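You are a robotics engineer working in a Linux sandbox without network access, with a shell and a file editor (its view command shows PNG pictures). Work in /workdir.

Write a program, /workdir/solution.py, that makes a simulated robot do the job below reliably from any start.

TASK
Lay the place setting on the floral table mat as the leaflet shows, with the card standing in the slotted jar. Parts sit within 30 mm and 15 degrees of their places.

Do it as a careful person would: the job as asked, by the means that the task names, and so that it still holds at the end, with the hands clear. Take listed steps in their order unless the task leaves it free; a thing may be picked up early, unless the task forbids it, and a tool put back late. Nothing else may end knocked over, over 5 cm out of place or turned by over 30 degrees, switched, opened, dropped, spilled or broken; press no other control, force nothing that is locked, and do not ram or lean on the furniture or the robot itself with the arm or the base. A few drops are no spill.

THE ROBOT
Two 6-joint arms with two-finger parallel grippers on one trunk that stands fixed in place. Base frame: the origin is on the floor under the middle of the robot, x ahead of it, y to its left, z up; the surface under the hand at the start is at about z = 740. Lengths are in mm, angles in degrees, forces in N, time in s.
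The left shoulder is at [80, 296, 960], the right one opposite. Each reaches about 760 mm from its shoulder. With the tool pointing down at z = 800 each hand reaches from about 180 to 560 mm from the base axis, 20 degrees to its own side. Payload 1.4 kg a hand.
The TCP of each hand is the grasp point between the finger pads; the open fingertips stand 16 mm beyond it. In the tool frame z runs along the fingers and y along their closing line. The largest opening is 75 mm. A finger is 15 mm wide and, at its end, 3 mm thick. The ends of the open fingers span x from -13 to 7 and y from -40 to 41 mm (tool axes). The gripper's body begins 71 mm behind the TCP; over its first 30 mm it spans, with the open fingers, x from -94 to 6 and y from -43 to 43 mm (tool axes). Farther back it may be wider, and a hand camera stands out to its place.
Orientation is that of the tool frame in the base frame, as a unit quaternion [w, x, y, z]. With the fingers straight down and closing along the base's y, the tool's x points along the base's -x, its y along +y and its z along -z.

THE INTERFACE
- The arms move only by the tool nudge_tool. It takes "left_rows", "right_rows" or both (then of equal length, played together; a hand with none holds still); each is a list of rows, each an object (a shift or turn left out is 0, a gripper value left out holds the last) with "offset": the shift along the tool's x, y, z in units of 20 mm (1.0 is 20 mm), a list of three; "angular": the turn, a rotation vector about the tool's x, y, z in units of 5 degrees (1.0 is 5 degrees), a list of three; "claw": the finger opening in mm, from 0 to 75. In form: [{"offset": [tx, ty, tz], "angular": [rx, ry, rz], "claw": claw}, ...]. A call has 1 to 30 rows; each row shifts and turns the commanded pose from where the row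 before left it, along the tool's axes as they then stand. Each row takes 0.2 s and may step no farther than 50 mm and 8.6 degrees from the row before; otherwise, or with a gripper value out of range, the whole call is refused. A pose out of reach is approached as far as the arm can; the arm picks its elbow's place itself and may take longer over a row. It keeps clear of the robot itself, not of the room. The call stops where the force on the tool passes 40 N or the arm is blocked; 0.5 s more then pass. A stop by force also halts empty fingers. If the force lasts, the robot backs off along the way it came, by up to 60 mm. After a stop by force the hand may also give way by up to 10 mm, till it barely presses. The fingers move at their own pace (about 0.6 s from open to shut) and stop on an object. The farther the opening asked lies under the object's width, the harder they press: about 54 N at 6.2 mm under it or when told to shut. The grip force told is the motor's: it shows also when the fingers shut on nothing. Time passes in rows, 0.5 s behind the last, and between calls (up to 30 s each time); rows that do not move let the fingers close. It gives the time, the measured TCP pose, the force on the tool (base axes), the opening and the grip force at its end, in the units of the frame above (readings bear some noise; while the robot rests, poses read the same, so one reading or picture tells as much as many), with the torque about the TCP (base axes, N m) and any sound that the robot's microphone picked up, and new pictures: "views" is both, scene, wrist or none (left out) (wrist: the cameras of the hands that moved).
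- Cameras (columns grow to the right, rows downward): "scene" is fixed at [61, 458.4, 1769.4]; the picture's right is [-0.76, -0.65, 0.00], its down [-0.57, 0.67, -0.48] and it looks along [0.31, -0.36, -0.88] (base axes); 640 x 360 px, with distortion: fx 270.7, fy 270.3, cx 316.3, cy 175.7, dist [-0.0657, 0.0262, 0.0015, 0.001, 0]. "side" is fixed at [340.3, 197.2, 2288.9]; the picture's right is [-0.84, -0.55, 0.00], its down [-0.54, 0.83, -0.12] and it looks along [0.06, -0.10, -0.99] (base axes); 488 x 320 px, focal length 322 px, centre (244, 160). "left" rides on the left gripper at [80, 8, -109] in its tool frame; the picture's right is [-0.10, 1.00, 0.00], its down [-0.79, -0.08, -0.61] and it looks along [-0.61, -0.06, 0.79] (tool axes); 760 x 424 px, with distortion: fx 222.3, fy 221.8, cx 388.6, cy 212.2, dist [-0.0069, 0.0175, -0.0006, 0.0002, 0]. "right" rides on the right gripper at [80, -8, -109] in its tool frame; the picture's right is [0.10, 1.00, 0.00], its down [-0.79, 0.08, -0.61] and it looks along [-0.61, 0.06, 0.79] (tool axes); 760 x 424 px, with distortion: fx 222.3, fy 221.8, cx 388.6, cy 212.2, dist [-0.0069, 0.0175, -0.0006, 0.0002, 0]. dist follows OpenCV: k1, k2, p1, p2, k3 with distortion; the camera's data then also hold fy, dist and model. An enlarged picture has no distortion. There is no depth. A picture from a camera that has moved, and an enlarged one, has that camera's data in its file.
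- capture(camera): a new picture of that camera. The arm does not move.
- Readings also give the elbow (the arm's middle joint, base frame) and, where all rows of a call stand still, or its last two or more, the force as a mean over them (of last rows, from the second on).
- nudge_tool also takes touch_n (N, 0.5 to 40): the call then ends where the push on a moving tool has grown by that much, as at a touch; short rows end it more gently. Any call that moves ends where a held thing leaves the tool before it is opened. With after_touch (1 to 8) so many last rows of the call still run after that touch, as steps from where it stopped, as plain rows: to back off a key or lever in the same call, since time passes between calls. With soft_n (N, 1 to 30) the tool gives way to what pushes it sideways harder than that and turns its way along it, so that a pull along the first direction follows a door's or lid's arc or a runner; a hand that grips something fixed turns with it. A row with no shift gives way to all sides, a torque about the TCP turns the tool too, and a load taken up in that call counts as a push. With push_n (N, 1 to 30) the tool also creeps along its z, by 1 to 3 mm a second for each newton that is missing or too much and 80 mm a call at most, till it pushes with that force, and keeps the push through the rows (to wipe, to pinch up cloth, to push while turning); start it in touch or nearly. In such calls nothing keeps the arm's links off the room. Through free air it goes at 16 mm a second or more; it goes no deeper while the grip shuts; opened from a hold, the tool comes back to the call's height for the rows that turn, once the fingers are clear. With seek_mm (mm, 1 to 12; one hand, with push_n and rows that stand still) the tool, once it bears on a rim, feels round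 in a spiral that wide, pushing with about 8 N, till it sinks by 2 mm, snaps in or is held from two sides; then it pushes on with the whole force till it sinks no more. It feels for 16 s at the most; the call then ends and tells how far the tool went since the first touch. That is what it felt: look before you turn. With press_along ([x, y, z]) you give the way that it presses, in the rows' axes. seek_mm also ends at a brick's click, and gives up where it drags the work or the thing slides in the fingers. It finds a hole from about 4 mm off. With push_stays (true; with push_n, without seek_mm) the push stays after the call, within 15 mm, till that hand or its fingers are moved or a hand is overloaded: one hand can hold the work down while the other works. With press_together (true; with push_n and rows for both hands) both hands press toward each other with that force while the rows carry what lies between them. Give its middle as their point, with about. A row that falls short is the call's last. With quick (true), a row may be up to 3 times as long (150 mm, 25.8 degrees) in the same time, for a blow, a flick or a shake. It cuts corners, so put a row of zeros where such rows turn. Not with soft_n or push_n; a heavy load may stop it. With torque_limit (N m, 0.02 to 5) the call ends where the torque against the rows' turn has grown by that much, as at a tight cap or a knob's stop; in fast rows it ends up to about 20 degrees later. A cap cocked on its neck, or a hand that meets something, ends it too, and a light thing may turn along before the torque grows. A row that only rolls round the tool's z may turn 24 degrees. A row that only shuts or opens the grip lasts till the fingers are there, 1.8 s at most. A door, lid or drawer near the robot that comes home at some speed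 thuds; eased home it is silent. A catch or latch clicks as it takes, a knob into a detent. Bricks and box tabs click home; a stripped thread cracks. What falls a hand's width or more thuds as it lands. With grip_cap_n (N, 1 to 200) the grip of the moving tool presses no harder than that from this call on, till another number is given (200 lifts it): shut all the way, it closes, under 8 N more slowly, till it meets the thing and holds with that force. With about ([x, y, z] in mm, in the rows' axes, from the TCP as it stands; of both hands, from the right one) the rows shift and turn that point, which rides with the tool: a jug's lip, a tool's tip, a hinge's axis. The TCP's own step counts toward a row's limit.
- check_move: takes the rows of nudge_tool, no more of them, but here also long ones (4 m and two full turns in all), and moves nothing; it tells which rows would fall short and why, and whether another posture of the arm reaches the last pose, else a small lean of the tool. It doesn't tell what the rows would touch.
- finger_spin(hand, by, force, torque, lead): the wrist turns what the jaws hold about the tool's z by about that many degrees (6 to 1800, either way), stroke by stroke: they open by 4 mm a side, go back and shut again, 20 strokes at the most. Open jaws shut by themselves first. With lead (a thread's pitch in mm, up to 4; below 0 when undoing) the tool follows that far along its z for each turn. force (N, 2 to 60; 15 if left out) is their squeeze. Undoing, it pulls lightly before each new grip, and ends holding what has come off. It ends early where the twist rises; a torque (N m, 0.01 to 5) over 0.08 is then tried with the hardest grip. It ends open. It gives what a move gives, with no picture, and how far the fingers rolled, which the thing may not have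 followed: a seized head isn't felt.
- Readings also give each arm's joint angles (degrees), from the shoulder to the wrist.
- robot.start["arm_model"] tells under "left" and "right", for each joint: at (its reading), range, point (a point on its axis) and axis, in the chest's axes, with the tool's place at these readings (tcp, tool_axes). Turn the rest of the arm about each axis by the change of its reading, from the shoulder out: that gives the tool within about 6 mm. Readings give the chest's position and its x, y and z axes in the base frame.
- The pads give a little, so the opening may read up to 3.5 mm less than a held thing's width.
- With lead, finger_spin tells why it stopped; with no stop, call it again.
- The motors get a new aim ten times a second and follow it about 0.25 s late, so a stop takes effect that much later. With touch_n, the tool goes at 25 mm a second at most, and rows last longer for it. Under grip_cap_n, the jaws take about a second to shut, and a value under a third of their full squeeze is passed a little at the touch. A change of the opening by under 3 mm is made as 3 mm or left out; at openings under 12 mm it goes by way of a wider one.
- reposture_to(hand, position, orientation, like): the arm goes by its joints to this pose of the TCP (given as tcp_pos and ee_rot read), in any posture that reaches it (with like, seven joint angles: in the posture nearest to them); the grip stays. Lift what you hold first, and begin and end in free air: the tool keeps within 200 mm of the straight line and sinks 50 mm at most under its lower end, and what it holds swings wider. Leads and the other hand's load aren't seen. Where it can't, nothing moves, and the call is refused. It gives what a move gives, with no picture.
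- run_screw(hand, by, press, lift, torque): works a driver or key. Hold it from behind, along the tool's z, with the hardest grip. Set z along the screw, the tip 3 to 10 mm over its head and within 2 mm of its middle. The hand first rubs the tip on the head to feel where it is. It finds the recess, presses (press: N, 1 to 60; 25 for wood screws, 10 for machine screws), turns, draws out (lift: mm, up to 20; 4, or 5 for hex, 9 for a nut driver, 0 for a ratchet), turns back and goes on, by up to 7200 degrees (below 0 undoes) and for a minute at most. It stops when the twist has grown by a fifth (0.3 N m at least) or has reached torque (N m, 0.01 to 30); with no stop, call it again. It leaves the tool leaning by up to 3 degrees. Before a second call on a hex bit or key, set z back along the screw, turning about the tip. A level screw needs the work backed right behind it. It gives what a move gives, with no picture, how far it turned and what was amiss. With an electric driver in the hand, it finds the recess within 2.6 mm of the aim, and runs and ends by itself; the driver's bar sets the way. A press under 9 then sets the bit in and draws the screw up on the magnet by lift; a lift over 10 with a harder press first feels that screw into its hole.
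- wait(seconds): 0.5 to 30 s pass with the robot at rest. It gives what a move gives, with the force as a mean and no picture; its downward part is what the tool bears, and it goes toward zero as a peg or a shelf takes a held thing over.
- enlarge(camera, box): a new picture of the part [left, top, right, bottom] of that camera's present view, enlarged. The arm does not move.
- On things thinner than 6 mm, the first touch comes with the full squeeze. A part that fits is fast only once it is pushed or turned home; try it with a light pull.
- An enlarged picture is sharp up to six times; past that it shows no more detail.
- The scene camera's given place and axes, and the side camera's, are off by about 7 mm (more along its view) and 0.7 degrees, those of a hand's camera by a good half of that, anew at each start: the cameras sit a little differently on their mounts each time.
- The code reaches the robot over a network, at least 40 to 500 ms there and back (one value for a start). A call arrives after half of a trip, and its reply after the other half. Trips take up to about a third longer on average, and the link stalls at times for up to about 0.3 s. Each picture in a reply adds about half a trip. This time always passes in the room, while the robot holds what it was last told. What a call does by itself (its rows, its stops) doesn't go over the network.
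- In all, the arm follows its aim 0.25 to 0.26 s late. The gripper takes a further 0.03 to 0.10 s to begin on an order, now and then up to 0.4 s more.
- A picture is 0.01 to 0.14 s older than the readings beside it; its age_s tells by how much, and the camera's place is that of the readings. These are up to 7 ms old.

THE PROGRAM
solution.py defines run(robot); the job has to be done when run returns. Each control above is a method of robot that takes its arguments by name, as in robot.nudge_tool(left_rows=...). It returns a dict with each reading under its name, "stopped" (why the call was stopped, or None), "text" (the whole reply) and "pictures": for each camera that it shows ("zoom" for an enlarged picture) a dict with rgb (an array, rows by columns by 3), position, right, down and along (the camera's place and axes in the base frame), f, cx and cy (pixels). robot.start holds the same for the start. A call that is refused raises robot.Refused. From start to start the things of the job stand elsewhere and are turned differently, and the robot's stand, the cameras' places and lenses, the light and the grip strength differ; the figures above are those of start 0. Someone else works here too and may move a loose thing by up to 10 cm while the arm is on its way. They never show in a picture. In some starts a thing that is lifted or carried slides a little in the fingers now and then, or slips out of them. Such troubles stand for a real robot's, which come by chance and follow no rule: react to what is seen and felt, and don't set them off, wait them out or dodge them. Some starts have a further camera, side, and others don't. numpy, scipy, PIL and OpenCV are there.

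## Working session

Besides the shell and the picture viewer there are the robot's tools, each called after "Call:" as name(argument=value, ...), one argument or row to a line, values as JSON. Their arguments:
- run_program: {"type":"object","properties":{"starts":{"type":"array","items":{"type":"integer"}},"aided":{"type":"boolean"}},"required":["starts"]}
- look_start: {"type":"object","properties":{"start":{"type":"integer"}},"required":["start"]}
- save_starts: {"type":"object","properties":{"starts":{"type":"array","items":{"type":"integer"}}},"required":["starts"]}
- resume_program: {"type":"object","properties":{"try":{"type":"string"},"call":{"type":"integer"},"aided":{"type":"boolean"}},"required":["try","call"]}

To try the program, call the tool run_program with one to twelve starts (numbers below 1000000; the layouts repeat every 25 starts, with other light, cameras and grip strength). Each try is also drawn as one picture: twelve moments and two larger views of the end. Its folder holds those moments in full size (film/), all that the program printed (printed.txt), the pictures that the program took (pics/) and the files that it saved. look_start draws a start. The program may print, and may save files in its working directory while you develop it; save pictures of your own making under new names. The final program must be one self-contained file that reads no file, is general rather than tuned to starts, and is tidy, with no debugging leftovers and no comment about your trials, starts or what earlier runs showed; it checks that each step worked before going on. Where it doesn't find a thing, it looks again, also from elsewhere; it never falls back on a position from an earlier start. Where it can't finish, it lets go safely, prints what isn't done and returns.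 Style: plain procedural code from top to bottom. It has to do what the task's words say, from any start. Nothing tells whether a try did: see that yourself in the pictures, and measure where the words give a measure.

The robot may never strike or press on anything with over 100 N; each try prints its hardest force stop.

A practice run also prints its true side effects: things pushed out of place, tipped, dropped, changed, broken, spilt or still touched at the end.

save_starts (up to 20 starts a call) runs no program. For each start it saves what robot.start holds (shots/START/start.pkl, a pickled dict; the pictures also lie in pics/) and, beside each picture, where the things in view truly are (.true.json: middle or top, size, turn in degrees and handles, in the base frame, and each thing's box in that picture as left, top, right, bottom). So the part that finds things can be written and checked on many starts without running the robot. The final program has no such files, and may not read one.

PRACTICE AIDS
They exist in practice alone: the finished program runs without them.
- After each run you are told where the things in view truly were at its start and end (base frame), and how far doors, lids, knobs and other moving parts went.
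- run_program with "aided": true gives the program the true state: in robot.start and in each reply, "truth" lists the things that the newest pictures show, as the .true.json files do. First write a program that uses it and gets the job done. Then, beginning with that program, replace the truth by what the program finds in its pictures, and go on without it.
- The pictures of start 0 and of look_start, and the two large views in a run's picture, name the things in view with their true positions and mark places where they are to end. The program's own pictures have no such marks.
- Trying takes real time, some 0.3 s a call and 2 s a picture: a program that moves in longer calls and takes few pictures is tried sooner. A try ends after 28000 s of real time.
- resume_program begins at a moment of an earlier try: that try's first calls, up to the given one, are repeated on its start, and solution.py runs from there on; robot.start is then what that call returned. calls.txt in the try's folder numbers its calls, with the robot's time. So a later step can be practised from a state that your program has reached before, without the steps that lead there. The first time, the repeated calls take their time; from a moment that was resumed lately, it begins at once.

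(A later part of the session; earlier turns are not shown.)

Call:
run_program(
  starts=[179,181,182,184,185,186,187,188],
  aided=false,
)

```text
start 179: the program ran to its end; ended at 1034 s after 316 calls; force stops 0; side effects: none; picture: runs/037_start179/film.png
truly, at the start (base frame, mm): blue-rimmed plate middle [283.0, 332.0, 780.0], turned -118.0 degrees; small lattice plate middle [258.0, -454.0, 780.0], turned -101.0 degrees; blue floral bowl middle [493.0, -456.0, 774.0], turned 166.0 degrees; bamboo fork middle [543.0, 390.0, 764.0], turned 180.0 degrees; bamboo spoon middle [691.0, 404.0, 749.0], turned -70.0 degrees; green glass middle [366.0, -649.0, 790.0], turned 102.0 degrees; slotted jar middle [675.0, 191.0, 761.0], turned 176.0 degrees; green-edged card middle [539.0, 226.0, 774.0], turned -96.0 degrees; plate riser middle [283.0, 332.0, 755.0], turned -118.0 degrees; card block middle [539.0, 226.0, 750.0], turned -96.0 degrees; plate riser middle [258.0, -454.0, 755.0], turned -101.0 degrees; floral table mat middle [366.0, -100.0, 742.0], turned -90.0 degrees; cutlery rest middle [570.0, 388.0, 749.0], turned -90.0 degrees; place setting leaflet middle [726.0, -93.0, 873.0], turned -88.0 degrees
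truly, at the end (base frame, mm): blue-rimmed plate middle [342.0, -95.0, 755.0], turned -147.0 degrees; small lattice plate middle [343.0, -96.0, 759.0], turned -54.0 degrees; blue floral bowl middle [352.0, -105.0, 786.0], turned -130.0 degrees; bamboo fork middle [315.0, 82.0, 751.0], turned -90.0 degrees; bamboo spoon middle [316.0, -276.0, 751.0], turned -90.0 degrees; green glass middle [488.0, -271.0, 795.0], turned 162.0 degrees; slotted jar middle [487.0, 71.0, 766.0], turned 90.0 degrees; green-edged card middle [487.0, 73.0, 802.0], turned -90.0 degrees; plate riser middle [258.0, -454.0, 755.0], turned -101.0 degrees; plate riser middle [283.0, 332.0, 755.0], turned -118.0 degrees; cutlery rest middle [570.0, 388.0, 749.0], turned -90.0 degrees; floral table mat middle [366.0, -100.0, 742.0], turned -90.0 degrees; card block middle [538.0, 226.0, 750.0], turned -95.0 degrees
The place setting is laid.

start 181: the program ran to its end; ended at 1195 s after 314 calls; force stops 0; side effects: none; picture: runs/037_start181/film.png
truly, at the start (base frame, mm): blue-rimmed plate middle [298.0, 384.0, 780.0], turned -118.0 degrees; small lattice plate middle [298.0, -300.0, 780.0], turned -85.0 degrees; blue floral bowl middle [497.0, -302.0, 774.0], turned 177.0 degrees; bamboo fork middle [589.0, 510.0, 764.0], turned -164.0 degrees; bamboo spoon middle [660.0, 565.0, 754.0], turned -173.0 degrees; green glass middle [349.0, -480.0, 790.0], turned 44.0 degrees; slotted jar middle [535.0, 337.0, 761.0], turned -109.0 degrees; green-edged card middle [658.0, 340.0, 774.0], turned -85.0 degrees; plate riser middle [298.0, -300.0, 755.0], turned -85.0 degrees; floral table mat middle [366.0, 50.0, 742.0], turned -90.0 degrees; cutlery rest middle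 [616.0, 515.0, 749.0], turned -74.0 degrees; card block middle [658.0, 340.0, 750.0], turned -85.0 degrees
truly, at the end (base frame, mm): blue-rimmed plate middle [342.0, 48.0, 755.0], turned -118.0 degrees; small lattice plate middle [339.0, 48.0, 759.0], turned -64.0 degrees; blue floral bowl middle [343.0, 51.0, 786.0], turned -114.0 degrees; bamboo fork middle [319.0, 230.0, 751.0], turned -90.0 degrees; bamboo spoon middle [320.0, -132.0, 751.0], turned -89.0 degrees; green glass middle [485.0, -120.0, 795.0], turned 104.0 degrees; slotted jar middle [486.0, 219.0, 766.0], turned -89.0 degrees; green-edged card middle [485.0, 223.0, 802.0], turned -89.0 degrees; plate riser middle [298.0, 384.0, 755.0], turned -118.0 degrees; plate riser middle [298.0, -300.0, 755.0], turned -85.0 degrees
The place setting is laid.

start 182: the program ran to its end; ended at 940 s after 287 calls; force stops 0; side effects: none; picture: runs/037_start182/film.png
truly, at the start (base frame, mm): blue-rimmed plate middle [292.0, 428.0, 780.0], turned -88.0 degrees; small lattice plate middle [241.0, -366.0, 780.0], turned -68.0 degrees; blue floral bowl middle [512.0, -352.0, 774.0], turned -98.0 degrees; bamboo fork middle [570.0, 475.0, 764.0], turned -176.0 degrees; bamboo spoon middle [687.0, 341.0, 746.0], turned -6.0 degrees; green glass middle [640.0, -409.0, 790.0], turned 176.0 degrees; slotted jar middle [481.0, 295.0, 761.0], turned 115.0 degrees; green-edged card middle [604.0, 254.0, 774.0], turned -110.0 degrees; plate riser middle [241.0, -366.0, 755.0], turned -68.0 degrees; floral table mat middle [366.0, 0.0, 742.0], turned -90.0 degrees; card block middle [604.0, 254.0, 750.0], turned -110.0 degrees; cutlery rest middle [549.0, 456.0, 749.0], turned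 -104.0 degrees; place setting leaflet middle [716.0, -30.0, 873.0], turned -91.0 degrees
truly, at the end (base frame, mm): blue-rimmed plate middle [343.0, 4.0, 755.0], turned -98.0 degrees; small lattice plate middle [340.0, 4.0, 759.0], turned -47.0 degrees; blue floral bowl middle [346.0, -5.0, 786.0], turned -37.0 degrees; bamboo fork middle [311.0, 180.0, 751.0], turned -90.0 degrees; bamboo spoon middle [318.0, -181.0, 751.0], turned -90.0 degrees; green glass middle [482.0, -171.0, 795.0], turned -134.0 degrees; slotted jar middle [486.0, 170.0, 766.0], turned 90.0 degrees; green-edged card middle [485.0, 170.0, 802.0], turned -90.0 degrees; plate riser middle [292.0, 428.0, 755.0], turned -88.0 degrees; plate riser middle [241.0, -366.0, 755.0], turned -68.0 degrees; cutlery rest middle [549.0, 456.0, 749.0], turned -104.0 degrees; card block middle [593.0, 256.0, 750.0], turned -110.0 degrees
The place setting is laid.

start 184: the program ran to its end; ended at 1041 s after 304 calls; force stops 0; side effects: none; picture: runs/037_start184/film.png
truly, at the start (base frame, mm): blue-rimmed plate middle [307.0, 369.0, 780.0], turned -77.0 degrees; small lattice plate middle [247.0, -366.0, 780.0], turned -87.0 degrees; blue floral bowl middle [520.0, -401.0, 774.0], turned 39.0 degrees; bamboo fork middle [648.0, 393.0, 746.0], turned 177.0 degrees; bamboo spoon middle [559.0, 434.0, 764.0], turned -179.0 degrees; green glass middle [418.0, -568.0, 790.0], turned -62.0 degrees; slotted jar middle [525.0, 226.0, 761.0], turned -104.0 degrees; green-edged card middle [600.0, 261.0, 774.0], turned -86.0 degrees; cutlery rest middle [532.0, 430.0, 749.0], turned -89.0 degrees; card block middle [600.0, 261.0, 750.0], turned -86.0 degrees; floral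 table mat middle [366.0, -50.0, 742.0], turned -90.0 degrees; place setting leaflet middle [709.0, -45.0, 873.0], turned -86.0 degrees
truly, at the end (base frame, mm): blue-rimmed plate middle [349.0, -36.0, 755.0], turned -69.0 degrees; small lattice plate middle [349.0, -40.0, 759.0], turned -77.0 degrees; blue floral bowl middle [350.0, -57.0, 786.0], turned 102.0 degrees; bamboo fork middle [320.0, 129.0, 751.0], turned -90.0 degrees; bamboo spoon middle [311.0, -230.0, 751.0], turned -90.0 degrees; green glass middle [485.0, -220.0, 795.0], turned -14.0 degrees; slotted jar middle [486.0, 121.0, 766.0], turned -91.0 degrees; green-edged card middle [486.0, 119.0, 802.0], turned -91.0 degrees; plate riser middle [307.0, 369.0, 755.0], turned -77.0 degrees; plate riser middle [247.0, -366.0, 755.0], turned -87.0 degrees; cutlery rest middle [532.0, 430.0, 749.0], turned -89.0 degrees; card block middle [592.0, 261.0, 750.0], turned -86.0 degrees; floral table mat middle [366.0, -50.0, 742.0], turned -90.0 degrees
The place setting is laid.

start 185: the program ran to its end; ended at 1109 s after 323 calls; force stops 0; side effects: none; picture: runs/037_start185/film.png
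truly, at the start (base frame, mm): blue-rimmed plate middle [298.0, 426.0, 780.0], turned -103.0 degrees; small lattice plate middle [302.0, -419.0, 780.0], turned -114.0 degrees; blue floral bowl middle [537.0, -352.0, 774.0], turned -95.0 degrees; bamboo fork middle [456.0, 215.0, 751.0], turned -100.0 degrees; bamboo spoon middle [601.0, 576.0, 760.0], turned -57.0 degrees; green glass middle [552.0, -497.0, 790.0], turned 9.0 degrees; slotted jar middle [682.0, 323.0, 761.0], turned -124.0 degrees; green-edged card middle [554.0, 316.0, 774.0], turned -123.0 degrees; plate riser middle [302.0, -419.0, 755.0], turned -114.0 degrees; card block middle [554.0, 316.0, 750.0], turned -123.0 degrees; floral table mat middle [366.0, 0.0, 742.0], turned -90.0 degrees; cutlery rest middle [578.0, 477.0, 749.0], turned -101.0 degrees
truly, at the end (base frame, mm): blue-rimmed plate middle [342.0, -2.0, 755.0], turned -93.0 degrees; small lattice plate middle [339.0, -1.0, 759.0], turned -111.0 degrees; blue floral bowl middle [349.0, -4.0, 786.0], turned -43.0 degrees; bamboo fork middle [310.0, 181.0, 751.0], turned -90.0 degrees; bamboo spoon middle [313.0, -180.0, 751.0], turned -90.0 degrees; green glass middle [484.0, -173.0, 795.0], turned 49.0 degrees; slotted jar middle [487.0, 169.0, 766.0], turned -88.0 degrees; green-edged card middle [485.0, 170.0, 802.0], turned -88.0 degrees; plate riser middle [302.0, -419.0, 755.0], turned -114.0 degrees; plate riser middle [298.0, 426.0, 755.0], turned -103.0 degrees; card block middle [549.0, 317.0, 750.0], turned -123.0 degrees; cutlery rest middle [578.0, 477.0, 749.0], turned -101.0 degrees
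The place setting is laid.

start 186: the program ran to its end; ended at 1143 s after 315 calls; force stops 0; side effects: none; picture: runs/037_start186/film.png
truly, at the start (base frame, mm): blue-rimmed plate middle [260.0, 349.0, 780.0], turned -93.0 degrees; small lattice plate middle [317.0, -333.0, 780.0], turned -77.0 degrees; blue floral bowl middle [587.0, -384.0, 774.0], turned -172.0 degrees; bamboo fork middle [467.0, 517.0, 764.0], turned 167.0 degrees; bamboo spoon middle [557.0, 512.0, 757.0], turned 3.0 degrees; green glass middle [538.0, -524.0, 790.0], turned 68.0 degrees; slotted jar middle [441.0, 301.0, 761.0], turned -100.0 degrees; green-edged card middle [611.0, 290.0, 774.0], turned -115.0 degrees; plate riser middle [317.0, -333.0, 755.0], turned -77.0 degrees; floral table mat middle [366.0, 0.0, 742.0], turned -90.0 degrees; cutlery rest middle [493.0, 509.0, 749.0], turned -103.0 degrees; card block middle [611.0, 290.0, 750.0], turned -115.0 degrees; place setting leaflet middle [695.0, -46.0, 873.0], turned -94.0 degrees
truly, at the end (base frame, mm): blue-rimmed plate middle [343.0, 11.0, 755.0], turned -102.0 degrees; small lattice plate middle [343.0, 10.0, 759.0], turned -67.0 degrees; blue floral bowl middle [351.0, -3.0, 786.0], turned -109.0 degrees; bamboo fork middle [317.0, 179.0, 751.0], turned -90.0 degrees; bamboo spoon middle [315.0, -180.0, 751.0], turned -91.0 degrees; green glass middle [484.0, -168.0, 795.0], turned 132.0 degrees; slotted jar middle [485.0, 168.0, 766.0], turned -90.0 degrees; green-edged card middle [484.0, 166.0, 802.0], turned -90.0 degrees; plate riser middle [260.0, 349.0, 755.0], turned -93.0 degrees; plate riser middle [317.0, -333.0, 755.0], turned -77.0 degrees; cutlery rest middle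 [493.0, 509.0, 749.0], turned -103.0 degrees; card block middle [610.0, 291.0, 750.0], turned -116.0 degrees
The place setting is laid.

start 187: the program ran to its end; ended at 1022 s after 300 calls; force stops 0; side effects: none; picture: runs/037_start187/film.png
truly, at the start (base frame, mm): blue-rimmed plate middle [252.0, 439.0, 780.0], turned -98.0 degrees; small lattice plate middle [249.0, -335.0, 780.0], turned -83.0 degrees; blue floral bowl middle [537.0, -330.0, 774.0], turned -115.0 degrees; bamboo fork middle [509.0, 216.0, 751.0], turned -89.0 degrees; bamboo spoon middle [589.0, 505.0, 749.0], turned -34.0 degrees; green glass middle [610.0, -539.0, 790.0], turned -33.0 degrees; slotted jar middle [474.0, 306.0, 761.0], turned -62.0 degrees; green-edged card middle [605.0, 303.0, 774.0], turned -112.0 degrees; cutlery rest middle [504.0, 482.0, 749.0], turned -103.0 degrees; floral table mat middle [366.0, 0.0, 742.0], turned -90.0 degrees; card block middle [605.0, 303.0, 750.0], turned -112.0 degrees
truly, at the end (base frame, mm): blue-rimmed plate middle [342.0, 3.0, 755.0], turned -111.0 degrees; small lattice plate middle [342.0, 1.0, 759.0], turned -61.0 degrees; blue floral bowl middle [350.0, -2.0, 786.0], turned -63.0 degrees; bamboo fork middle [315.0, 180.0, 751.0], turned -90.0 degrees; bamboo spoon middle [316.0, -181.0, 751.0], turned -90.0 degrees; green glass middle [486.0, -167.0, 795.0], turned 37.0 degrees; slotted jar middle [485.0, 167.0, 766.0], turned -90.0 degrees; green-edged card middle [485.0, 165.0, 802.0], turned -90.0 degrees; plate riser middle [249.0, -335.0, 755.0], turned -83.0 degrees; plate riser middle [252.0, 439.0, 755.0], turned -98.0 degrees; cutlery rest middle [504.0, 482.0, 749.0], turned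 -103.0 degrees; card block middle [591.0, 295.0, 750.0], turned -111.0 degrees
The place setting is laid.

start 188: the program ran to its end; ended at 1078 s after 288 calls; force stops 0; side effects: none; picture: runs/037_start188/film.png
truly, at the start (base frame, mm): blue-rimmed plate middle [275.0, 314.0, 780.0], turned -59.0 degrees; small lattice plate middle [239.0, -468.0, 780.0], turned -102.0 degrees; blue floral bowl middle [529.0, -383.0, 774.0], turned 69.0 degrees; bamboo fork middle [660.0, 316.0, 746.0], turned 1.0 degrees; bamboo spoon middle [524.0, 337.0, 764.0], turned -17.0 degrees; green glass middle [601.0, -571.0, 790.0], turned 128.0 degrees; slotted jar middle [538.0, 187.0, 761.0], turned -64.0 degrees; green-edged card middle [606.0, 200.0, 774.0], turned -90.0 degrees; cutlery rest middle [551.0, 345.0, 749.0], turned -90.0 degrees; floral table mat middle [366.0, -100.0, 742.0], turned -90.0 degrees; card block middle [606.0, 200.0, 750.0], turned -90.0 degrees; place setting leaflet middle [725.0, -100.0, 873.0], turned -90.0 degrees
truly, at the end (base frame, mm): blue-rimmed plate middle [339.0, -100.0, 755.0], turned -89.0 degrees; small lattice plate middle [338.0, -101.0, 759.0], turned -54.0 degrees; blue floral bowl middle [347.0, -108.0, 786.0], turned 120.0 degrees; bamboo fork middle [317.0, 80.0, 751.0], turned -90.0 degrees; bamboo spoon middle [309.0, -280.0, 751.0], turned -90.0 degrees; green glass middle [485.0, -268.0, 795.0], turned -171.0 degrees; slotted jar middle [486.0, 73.0, 766.0], turned -90.0 degrees; green-edged card middle [486.0, 70.0, 802.0], turned -89.0 degrees; plate riser middle [239.0, -468.0, 755.0], turned -102.0 degrees; plate riser middle [275.0, 314.0, 755.0], turned -59.0 degrees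; cutlery rest middle [551.0, 345.0, 749.0], turned -90.0 degrees; floral table mat middle [366.0, -100.0, 742.0], turned -90.0 degrees
The place setting is laid.
```

Call:
run_program(
  starts=[176,189,191,192,194,195,197,198],
  aided=false,
)

```text
start 176: the program ran to its end; ended at 1035 s after 341 calls; force stops 0; side effects: none; picture: runs/038_start176/film.png
truly, at the start (base frame, mm): blue-rimmed plate middle [329.0, 330.0, 780.0], turned -61.0 degrees; small lattice plate middle [289.0, -454.0, 780.0], turned -111.0 degrees; blue floral bowl middle [541.0, -349.0, 774.0], turned -22.0 degrees; bamboo fork middle [784.0, 195.0, 746.0], turned -57.0 degrees; bamboo spoon middle [568.0, 407.0, 764.0], turned -8.0 degrees; green glass middle [708.0, -473.0, 790.0], turned -43.0 degrees; slotted jar middle [581.0, 233.0, 761.0], turned -110.0 degrees; green-edged card middle [687.0, 182.0, 774.0], turned -111.0 degrees; floral table mat middle [416.0, -50.0, 742.0], turned -90.0 degrees; plate riser middle [329.0, 330.0, 755.0], turned -61.0 degrees; cutlery rest middle [600.0, 418.0, 749.0], turned -88.0 degrees; plate riser middle [289.0, -454.0, 755.0], turned -111.0 degrees; card block middle [687.0, 182.0, 750.0], turned -111.0 degrees
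truly, at the end (base frame, mm): blue-rimmed plate middle [393.0, -47.0, 755.0], turned -81.0 degrees; small lattice plate middle [392.0, -49.0, 759.0], turned -109.0 degrees; blue floral bowl middle [402.0, -55.0, 786.0], turned 20.0 degrees; bamboo fork middle [365.0, 130.0, 751.0], turned -90.0 degrees; bamboo spoon middle [366.0, -228.0, 751.0], turned -91.0 degrees; green glass middle [537.0, -220.0, 795.0], turned 7.0 degrees; slotted jar middle [536.0, 118.0, 766.0], turned -88.0 degrees; green-edged card middle [535.0, 121.0, 802.0], turned -88.0 degrees; plate riser middle [289.0, -454.0, 755.0], turned -111.0 degrees; plate riser middle [329.0, 330.0, 755.0], turned -61.0 degrees; cutlery rest middle [600.0, 418.0, 749.0], turned -88.0 degrees
The place setting is laid.

start 189: the program ran to its end; ended at 1129 s after 352 calls; force stops 0; side effects: none; picture: runs/038_start189/film.png
truly, at the start (base frame, mm): blue-rimmed plate middle [318.0, 407.0, 780.0], turned -74.0 degrees; small lattice plate middle [289.0, -357.0, 780.0], turned -103.0 degrees; blue floral bowl middle [505.0, -322.0, 774.0], turned -90.0 degrees; bamboo fork middle [676.0, 529.0, 746.0], turned 6.0 degrees; bamboo spoon middle [532.0, 549.0, 764.0], turned -179.0 degrees; green glass middle [624.0, -468.0, 790.0], turned 5.0 degrees; slotted jar middle [536.0, 336.0, 761.0], turned -82.0 degrees; green-edged card middle [621.0, 344.0, 774.0], turned -113.0 degrees; floral table mat middle [366.0, 50.0, 742.0], turned -90.0 degrees; plate riser middle [289.0, -357.0, 755.0], turned -103.0 degrees; card block middle [621.0, 344.0, 750.0], turned -113.0 degrees; cutlery rest middle [558.0, 513.0, 749.0], turned -92.0 degrees
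truly, at the end (base frame, mm): blue-rimmed plate middle [348.0, 52.0, 755.0], turned -66.0 degrees; small lattice plate middle [348.0, 51.0, 759.0], turned -82.0 degrees; blue floral bowl middle [342.0, 49.0, 786.0], turned -24.0 degrees; bamboo fork middle [318.0, 229.0, 751.0], turned -90.0 degrees; bamboo spoon middle [318.0, -132.0, 751.0], turned -90.0 degrees; green glass middle [481.0, -122.0, 795.0], turned 65.0 degrees; slotted jar middle [487.0, 220.0, 766.0], turned -90.0 degrees; green-edged card middle [488.0, 221.0, 802.0], turned -89.0 degrees; plate riser middle [289.0, -357.0, 755.0], turned -103.0 degrees; plate riser middle [318.0, 407.0, 755.0], turned -74.0 degrees; cutlery rest middle [555.0, 510.0, 749.0], turned -91.0 degrees; floral table mat middle [366.0, 50.0, 742.0], turned -90.0 degrees
The place setting is laid.

start 191: the program ran to its end; ended at 992 s after 233 calls; force stops 0; side effects: none; picture: runs/038_start191/film.png
truly, at the start (base frame, mm): blue-rimmed plate middle [286.0, 332.0, 780.0], turned -89.0 degrees; small lattice plate middle [289.0, -397.0, 780.0], turned -99.0 degrees; blue floral bowl middle [527.0, -450.0, 774.0], turned 131.0 degrees; bamboo fork middle [482.0, 346.0, 764.0], turned -15.0 degrees; bamboo spoon middle [700.0, 288.0, 746.0], turned -171.0 degrees; green glass middle [465.0, -600.0, 790.0], turned -106.0 degrees; slotted jar middle [619.0, 511.0, 761.0], turned -129.0 degrees; green-edged card middle [614.0, 244.0, 774.0], turned -88.0 degrees; plate riser middle [289.0, -397.0, 755.0], turned -99.0 degrees; cutlery rest middle [516.0, 378.0, 749.0], turned -92.0 degrees; floral table mat middle [366.0, -50.0, 742.0], turned -90.0 degrees; card block middle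 [614.0, 244.0, 750.0], turned -88.0 degrees; place setting leaflet middle [698.0, -50.0, 873.0], turned -81.0 degrees
truly, at the end (base frame, mm): blue-rimmed plate middle [340.0, -45.0, 755.0], turned -90.0 degrees; small lattice plate middle [337.0, -46.0, 759.0], turned -99.0 degrees; blue floral bowl middle [348.0, -54.0, 786.0], turned -168.0 degrees; bamboo fork middle [482.0, 346.0, 764.0], turned -15.0 degrees; bamboo spoon middle [772.0, 325.0, 746.0], turned -131.0 degrees; green glass middle [465.0, -600.0, 790.0], turned -106.0 degrees; slotted jar middle [619.0, 511.0, 761.0], turned -129.0 degrees; green-edged card middle [614.0, 244.0, 774.0], turned -88.0 degrees; plate riser middle [289.0, -397.0, 755.0], turned -99.0 degrees; plate riser middle [286.0, 332.0, 755.0], turned -89.0 degrees; cutlery rest middle [516.0, 378.0, 749.0], turned -92.0 degrees; floral table mat middle [366.0, -50.0, 742.0], turned -90.0 degrees
the arms find no way to move the spoon
the arms find no way to move the spoon
the arms find no way to move the spoon
Not done: spoon, fork, glass, jar, card

start 192: the program ran to its end; ended at 1090 s after 344 calls; force stops 0; side effects: none; picture: runs/038_start192/film.png
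truly, at the start (base frame, mm): blue-rimmed plate middle [277.0, 394.0, 780.0], turned -77.0 degrees; small lattice plate middle [254.0, -368.0, 780.0], turned -97.0 degrees; blue floral bowl middle [494.0, -313.0, 774.0], turned 89.0 degrees; bamboo fork middle [512.0, 453.0, 764.0], turned 179.0 degrees; bamboo spoon middle [566.0, 453.0, 764.0], turned 179.0 degrees; green glass middle [493.0, -451.0, 790.0], turned -36.0 degrees; slotted jar middle [540.0, 316.0, 761.0], turned -176.0 degrees; green-edged card middle [710.0, 232.0, 774.0], turned -103.0 degrees; plate riser middle [277.0, 394.0, 755.0], turned -77.0 degrees; floral table mat middle [366.0, 0.0, 742.0], turned -90.0 degrees; cutlery rest middle [539.0, 450.0, 749.0], turned -91.0 degrees
truly, at the end (base frame, mm): blue-rimmed plate middle [349.0, 2.0, 755.0], turned -98.0 degrees; small lattice plate middle [348.0, -1.0, 759.0], turned -75.0 degrees; blue floral bowl middle [348.0, -8.0, 786.0], turned 142.0 degrees; bamboo fork middle [318.0, 179.0, 751.0], turned -90.0 degrees; bamboo spoon middle [317.0, -178.0, 751.0], turned -90.0 degrees; green glass middle [486.0, -169.0, 795.0], turned 4.0 degrees; slotted jar middle [487.0, 168.0, 766.0], turned 91.0 degrees; green-edged card middle [488.0, 181.0, 802.0], turned -89.0 degrees; plate riser middle [254.0, -368.0, 755.0], turned -97.0 degrees; plate riser middle [277.0, 394.0, 755.0], turned -77.0 degrees; cutlery rest middle [539.0, 450.0, 749.0], turned -91.0 degrees
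The place setting is laid.

start 194: the program ran to its end; ended at 995 s after 332 calls; force stops 0; side effects: none; picture: runs/038_start194/film.png
truly, at the start (base frame, mm): blue-rimmed plate middle [281.0, 351.0, 780.0], turned -88.0 degrees; small lattice plate middle [243.0, -392.0, 780.0], turned -84.0 degrees; blue floral bowl middle [516.0, -313.0, 774.0], turned 47.0 degrees; bamboo fork middle [517.0, 492.0, 746.0], turned -18.0 degrees; bamboo spoon middle [672.0, 408.0, 749.0], turned -93.0 degrees; green glass middle [460.0, -505.0, 790.0], turned 113.0 degrees; slotted jar middle [523.0, 286.0, 761.0], turned -69.0 degrees; green-edged card middle [657.0, 286.0, 774.0], turned -93.0 degrees; plate riser middle [243.0, -392.0, 755.0], turned -84.0 degrees; floral table mat middle [366.0, 0.0, 742.0], turned -90.0 degrees; cutlery rest middle [571.0, 461.0, 749.0], turned -109.0 degrees; card block middle [657.0, 286.0, 750.0], turned -93.0 degrees
truly, at the end (base frame, mm): blue-rimmed plate middle [341.0, 3.0, 755.0], turned -107.0 degrees; small lattice plate middle [336.0, 3.0, 759.0], turned -72.0 degrees; blue floral bowl middle [348.0, -6.0, 786.0], turned 89.0 degrees; bamboo fork middle [314.0, 179.0, 751.0], turned -90.0 degrees; bamboo spoon middle [315.0, -183.0, 751.0], turned -90.0 degrees; green glass middle [488.0, -172.0, 795.0], turned 153.0 degrees; slotted jar middle [487.0, 167.0, 766.0], turned -89.0 degrees; green-edged card middle [487.0, 168.0, 802.0], turned -88.0 degrees; plate riser middle [281.0, 351.0, 755.0], turned -88.0 degrees; plate riser middle [243.0, -392.0, 755.0], turned -84.0 degrees; cutlery rest middle [572.0, 461.0, 749.0], turned -109.0 degrees
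The place setting is laid.

start 195: the program ran to its end; ended at 1323 s after 392 calls; force stops 0; side effects: none; picture: runs/038_start195/film.png
truly, at the start (base frame, mm): blue-rimmed plate middle [277.0, 475.0, 780.0], turned -64.0 degrees; small lattice plate middle [244.0, -301.0, 780.0], turned -83.0 degrees; blue floral bowl middle [626.0, -252.0, 774.0], turned -177.0 degrees; bamboo fork middle [452.0, 215.0, 751.0], turned 117.0 degrees; bamboo spoon middle [586.0, 592.0, 751.0], turned -5.0 degrees; green glass middle [512.0, -455.0, 790.0], turned -31.0 degrees; slotted jar middle [517.0, 359.0, 761.0], turned -64.0 degrees; green-edged card middle [641.0, 363.0, 774.0], turned -107.0 degrees; plate riser middle [244.0, -301.0, 755.0], turned -83.0 degrees; plate riser middle [277.0, 475.0, 755.0], turned -64.0 degrees; floral table mat middle [366.0, 50.0, 742.0], turned -90.0 degrees
truly, at the end (base frame, mm): blue-rimmed plate middle [343.0, 52.0, 755.0], turned -54.0 degrees; small lattice plate middle [348.0, 50.0, 759.0], turned -58.0 degrees; blue floral bowl middle [345.0, 45.0, 786.0], turned -133.0 degrees; bamboo fork middle [317.0, 228.0, 751.0], turned -91.0 degrees; bamboo spoon middle [313.0, -133.0, 751.0], turned -90.0 degrees; green glass middle [483.0, -122.0, 795.0], turned 6.0 degrees; slotted jar middle [486.0, 219.0, 766.0], turned -87.0 degrees; green-edged card middle [485.0, 221.0, 802.0], turned -87.0 degrees; plate riser middle [277.0, 475.0, 755.0], turned -64.0 degrees; plate riser middle [244.0, -301.0, 755.0], turned -83.0 degrees; cutlery rest middle [539.0, 537.0, 749.0], turned -77.0 degrees; card block middle [615.0, 366.0, 750.0], turned -107.0 degrees; floral table mat middle [366.0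, 50.0, 742.0], turned -90.0 degrees
The place setting is laid.

start 197: the program ran to its end; ended at 1376 s after 401 calls; force stops 0; side effects: none; picture: runs/038_start197/film.png
truly, at the start (base frame, mm): blue-rimmed plate middle [301.0, 375.0, 780.0], turned -97.0 degrees; small lattice plate middle [291.0, -425.0, 780.0], turned -98.0 degrees; blue floral bowl middle [576.0, -366.0, 774.0], turned -178.0 degrees; bamboo fork middle [782.0, 326.0, 746.0], turned -61.0 degrees; bamboo spoon middle [569.0, 373.0, 764.0], turned 176.0 degrees; green glass middle [636.0, -517.0, 790.0], turned 128.0 degrees; slotted jar middle [578.0, 230.0, 761.0], turned -74.0 degrees; green-edged card middle [675.0, 308.0, 774.0], turned -122.0 degrees; floral table mat middle [416.0, -50.0, 742.0], turned -90.0 degrees; cutlery rest middle [542.0, 371.0, 749.0], turned -94.0 degrees; plate riser middle [291.0, -425.0, 755.0], turned -98.0 degrees
truly, at the end (base frame, mm): blue-rimmed plate middle [399.0, -52.0, 755.0], turned -117.0 degrees; small lattice plate middle [395.0, -57.0, 759.0], turned -97.0 degrees; blue floral bowl middle [400.0, -52.0, 786.0], turned -124.0 degrees; bamboo fork middle [371.0, 126.0, 751.0], turned -90.0 degrees; bamboo spoon middle [363.0, -230.0, 751.0], turned -90.0 degrees; green glass middle [539.0, -220.0, 795.0], turned -171.0 degrees; slotted jar middle [541.0, 114.0, 766.0], turned -90.0 degrees; green-edged card middle [541.0, 123.0, 802.0], turned -89.0 degrees; plate riser middle [301.0, 375.0, 755.0], turned -97.0 degrees; plate riser middle [291.0, -425.0, 755.0], turned -98.0 degrees; cutlery rest middle [542.0, 371.0, 749.0], turned -94.0 degrees
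The place setting is laid.

start 198: the program ran to its end; ended at 991 s after 326 calls; force stops 0; side effects: none; picture: runs/038_start198/film.png
truly, at the start (base frame, mm): blue-rimmed plate middle [302.0, 308.0, 780.0], turned -91.0 degrees; small lattice plate middle [318.0, -443.0, 780.0], turned -80.0 degrees; blue floral bowl middle [593.0, -451.0, 774.0], turned -95.0 degrees; bamboo fork middle [706.0, 396.0, 750.0], turned 97.0 degrees; bamboo spoon middle [458.0, 85.0, 751.0], turned -116.0 degrees; green glass middle [729.0, -523.0, 790.0], turned 128.0 degrees; slotted jar middle [500.0, 271.0, 761.0], turned -100.0 degrees; green-edged card middle [725.0, 185.0, 774.0], turned -99.0 degrees; floral table mat middle [416.0, -100.0, 742.0], turned -90.0 degrees; plate riser middle [318.0, -443.0, 755.0], turned -80.0 degrees
truly, at the end (base frame, mm): blue-rimmed plate middle [400.0, -87.0, 755.0], turned -93.0 degrees; small lattice plate middle [402.0, -93.0, 759.0], turned -21.0 degrees; blue floral bowl middle [401.0, -102.0, 786.0], turned -34.0 degrees; bamboo fork middle [368.0, 81.0, 751.0], turned -90.0 degrees; bamboo spoon middle [363.0, -277.0, 751.0], turned -91.0 degrees; green glass middle [537.0, -269.0, 795.0], turned -172.0 degrees; slotted jar middle [538.0, 68.0, 766.0], turned -90.0 degrees; green-edged card middle [537.0, 66.0, 802.0], turned -90.0 degrees; plate riser middle [318.0, -443.0, 755.0], turned -80.0 degrees; plate riser middle [302.0, 308.0, 755.0], turned -91.0 degrees; floral table mat middle [416.0, -100.0, 742.0], turned -90.0 degrees
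The place setting is laid.
```

View /workdir/runs/038_start191/film.png

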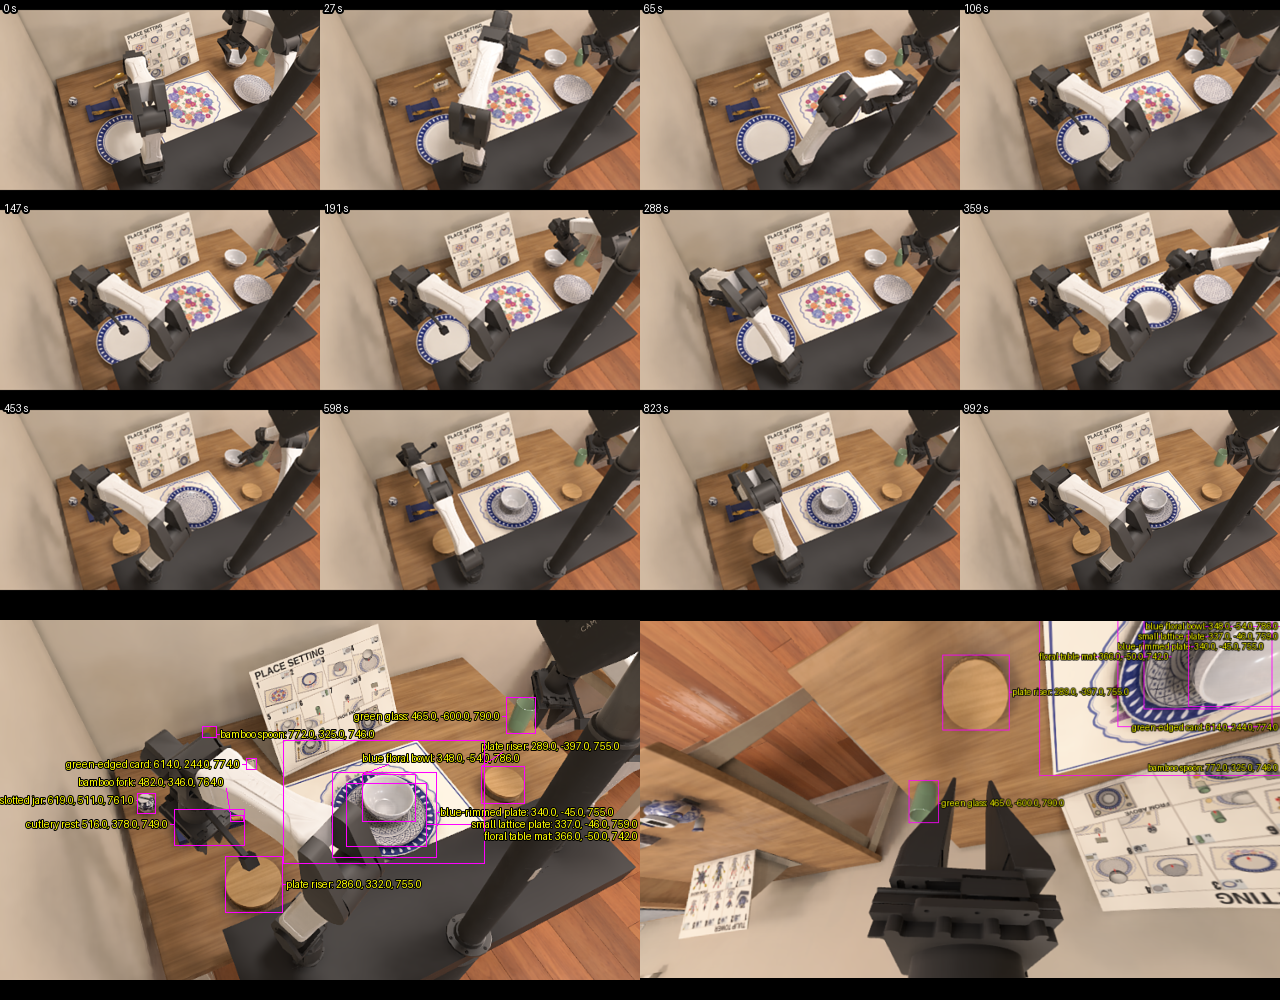

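```bash
cd /workdir; cp solution.py view/solution_good3.py; rm -rf src_good3; cp -r src src_good3; awk '{printf "%s:%s:%s ", $1,$2,substr($4,1,3)}' runs/038_start191/calls.txt | cut -c1800-; echo; ls runs/038_start191/pics | grep png | tail -70 | tr '\n' ' '; cat tools/offline.py
```

```text
469.0:nud 140:472.3:nud 141:472.5:enl 142:476.7:nud 143:476.9:enl 144:478.1:enl 145:482.8:nud 146:487.4:nud 147:487.6:enl 148:494.9:nud 149:495.1:enl 150:527.5:nud 151:527.7:enl 152:531.4:nud 153:531.6:enl 154:567.2:nud 155:570.4:nud 156:572.1:nud 157:573.4:nud 158:574.5:nud 159:576.8:nud 160:582.6:nud 161:582.8:enl 162:586.5:nud 163:586.7:enl 164:597.5:nud 165:597.7:enl 166:600.7:nud 167:600.9:enl 168:622.9:nud 169:623.1:enl 170:626.1:nud 171:626.3:enl 172:662.5:nud 173:663.7:nud 174:666.9:nud 175:668.4:nud 176:669.5:nud 177:670.6:nud 178:673.0:nud 179:680.1:nud 180:680.3:enl 181:683.4:nud 182:683.6:enl 183:693.6:nud 184:693.8:enl 185:696.9:nud 186:697.1:enl 187:721.3:nud 188:721.5:enl 189:724.7:nud 190:724.9:enl 191:761.9:nud 192:764.2:nud 193:764.4:cap 194:767.0:nud 195:767.2:cap 196:774.0:nud 197:774.2:cap 198:785.6:nud 199:786.8:nud 200:787.0:enl 201:790.0:nud 202:790.2:enl 203:823.0:nud 204:823.2:enl 205:826.7:nud 206:826.9:enl 207:863.6:nud 208:865.6:nud 209:865.8:cap 210:868.4:nud 211:868.6:cap 212:874.9:nud 213:875.1:cap 214:883.6:nud 215:883.8:enl 216:887.3:nud 217:887.5:enl 218:896.2:nud 219:896.4:enl 220:899.6:nud 221:899.8:enl 222:933.0:nud 223:933.2:enl 224:936.6:nud 225:936.8:enl 226:973.6:nud 227:975.5:nud 228:975.8:cap 229:978.8:nud 230:979.0:cap 231:982.4:nud 232:982.7:cap 233:991.9:nud 

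050_right.png 054_right.png 058_right.png 061_right.png 065_right.png 067_right.png 071_right.png 075_right.png 079_left.png 081_left.png 084_left.png 086_left.png 088_left.png 091_zoom.png 093_zoom.png 096_zoom.png 098_zoom.png 101_zoom.png 103_zoom.png 111_zoom.png 122_zoom.png 125_zoom.png 126_zoom.png 128_zoom.png 130_zoom.png 136_zoom.png 147_zoom.png 149_zoom.png 150_zoom.png 153_zoom.png 156_zoom.png 161_zoom.png 173_zoom.png 175_zoom.png 177_zoom.png 180_zoom.png 182_zoom.png 185_zoom.png 187_zoom.png 196_zoom.png 198_zoom.png 201_zoom.png 203_zoom.png 205_zoom.png 207_zoom.png 217_zoom.png 219_zoom.png 221_zoom.png 223_zoom.png 226_zoom.png 228_zoom.png 232_left.png 234_left.png 236_left.png 239_zoom.png 241_zoom.png 244_zoom.png 246_zoom.png 249_left.png 252_left.png 254_left.png 256_zoom.png 258_zoom.png 260_zoom.png 262_zoom.png 265_zoom.png 267_zoom.png 270_left.png 272_left.png 275_left.png """Offline: load the sources and a layout's truth."""
import glob, json, pickle, sys, time, os
os.chdir('/workdir')
src = "".join(open(f).read() for f in sorted(glob.glob('src/*.py')))
open('view/lib.py','w').write(src)
exec(compile(src, 'view/lib.py', 'exec'))
hook = open('tools/devhook.py').read().replace('open("log.txt", "w")', 'sys.stdout')
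exec(hook)
def layout_truth(s):
    TRUTH.clear()
    for f in glob.glob(f'shots/{s}/pics/*.true.json'):
        note_truth({"truth": json.load(open(f))['things']})
    for f in glob.glob(f'runs/*_start{s}/views.pkl'):
        for n, t in pickle.load(open(f, 'rb'))['truth'].items(): TRUTH.setdefault(n, t) if n in ('leaflet', 'rest') else None
    return dict(TRUTH)
def load_layout(s):
    layout_truth(s)
    S.error = {h: ERROR_MEAN.copy() for h in HANDS}
    S.aim = {h: parked(h) for h in HANDS}; S.load = None; S.library = {h: posture_library(h) for h in HANDS}; S.shifted = []; S.missed = []; S.block_home = None
    S.things = {n: truth_pose(n) for n in TRUTH}
    m = S.things["mat"]
    S.things["trunk"] = np.eye(4); S.things["table"] = S.things["walls"] = shift(0, 0, -5) @ m
    if "leaflet" not in S.things: S.things["leaflet"] = m @ shift(230, 0, -5)
    for p, r in (("big plate", "big riser"), ("small plate", "small riser")): S.things[r] = shift(0, 0, -30) @ S.things[p]
    if "block" not in S.things: S.things["block"] = shift(0, 0, -7) @ S.things["card"]
def last_run():
    return sorted(glob.glob('runs/*'), key=os.path.getmtime)[-1]
def load_views(d):
    """Views of a try, with their pictures."""
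    D = pickle.load(open(d + '/views.pkl', 'rb')); out = []
    files = {}
    for f in sorted(glob.glob(d + '/pics/*.json')):
        if 'true' in f: continue
        j = json.load(open(f)); files.setdefault((tuple(np.round(j['position'], 1)), round(j['f'], 1), round(j['cx'], 1), round(j['cy'], 1)), []).append(f[:-5] + '.png')
    for e in D['views']:
        v = SimpleNamespace(**e['view']); l = v.lens
        fs = files[(tuple(np.round(l['position'], 1)), round(l['f'], 1), round(l['cx'], 1), round(l['cy'], 1))]
        v.file = fs.pop(0) if len(fs) > 1 else fs[0]
        l['rgb'] = cv2.imread(v.file)[..., ::-1]; v.rgb = l['rgb'].astype(np.float32)
        v.free = np.unpackbits(v.free)[:v.shape[0] * v.shape[1]].reshape(v.shape); v.truth = e['truth']; v.things = e['things']; v.tag = e['tag']; v.call = e['call']
        out.append(v)
    S.error, S.mount, S.things, S.load = D['error'], D['mount'], D['things'], None
    return out, D
def draw(im, v, p, c=(0, 255, 0), closed=True):
    p = np.array(p, float); q = np.roll(p, -1, 0)
    pts = np.vstack([np.linspace(a, b, 12) for a, b in list(zip(p, q))[:None if closed else -1]])
    cv2.polylines(im, [(project(v, pts) * 16).astype(np.int32)], False, c, 1, cv2.LINE_AA, 4)
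def montage(ims, cols, size=None, out='view/a.png'):
    ims = [cv2.resize(i, size or ims[0].shape[1::-1], interpolation=cv2.INTER_AREA) for i in ims]
    while len(ims) % cols: ims.append(np.zeros_like(ims[0]))
    cv2.imwrite(out, np.vstack([np.hstack(ims[i:i + cols]) for i in range(0, len(ims), cols)]))
def bgr(v): return np.ascontiguousarray(v.lens['rgb'][..., ::-1])
def top_map(x0=380, x1=920, y0=0, y1=560, k=1.1, extra=()):
    im = np.full((int((x1 - x0) * k), int((y1 - y0) * k), 3), 255, np.uint8)
    px = lambda p: np.c_[(y1 - p[:, 1]) * k, (x1 - p[:, 0]) * k].astype(np.int32)
    for i, n in enumerate(S.things):
        if n in ('trunk', 'walls', 'unseen'): continue
        h = cv2.convexHull(px(apply(S.things[n], surface_points(n))))
        c = [int(v) for v in np.random.default_rng(i).integers(0, 200, 3)]
        cv2.polylines(im, [h], True, c, 1, cv2.LINE_AA); cv2.putText(im, n, tuple(int(v) for v in h[:, 0].mean(0)), 0, 0.4, c)
    for pts in extra:
        for p in px(pts): cv2.circle(im, tuple(int(v) for v in p), 1, (0, 0, 255), -1)
    return im
def load_state(d, call):
    """The beliefs of a try at the first view from this call on."""
    vs, D = load_views(d); v = next(v for v in vs if v.call >= call)
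    S.things = dict(v.things); S.aim = {h: parked(h) for h in HANDS}; S.library = {h: posture_library(h) for h in HANDS}
    S.shifted = []; S.missed = []; S.block_home = None; S.wood = D['wood']; S.gauge = D['gauge']; TRUTH.clear(); TRUTH.update(v.truth)
    return vs
```

```bash
cd /workdir; python3 - <<'E'
import cv2,numpy as np,glob
d='runs/038_start191/pics/'
ns=[161,173,175,177,180,182,185,187,196,198,201,203,205,207,217,219,221,223,226,228]
ims=[]
for n in ns:
    f=glob.glob(d+f'{n:03d}_*.png')[0]; i=cv2.resize(cv2.imread(f),(380,212),interpolation=cv2.INTER_AREA); cv2.putText(i,str(n),(4,16),0,0.6,(0,0,255),2); ims.append(i)
cv2.imwrite('view/a.png',np.vstack([np.hstack(ims[i:i+4]) for i in range(0,20,4)]))
E
ls runs/038_start191/film; ls -d runs/*start16 runs/*start41 runs/*start116 runs/*start66 runs/*start91 2>/dev/null
```

```text
00_0s.png
01_27s.png
02_65s.png
03_106s.png
04_147s.png
05_191s.png
06_288s.png
07_359s.png
08_453s.png
09_598s.png
10_823s.png
11_992s.png
runs/020_start41
runs/021_start41
runs/022_start41
runs/033_start116
```

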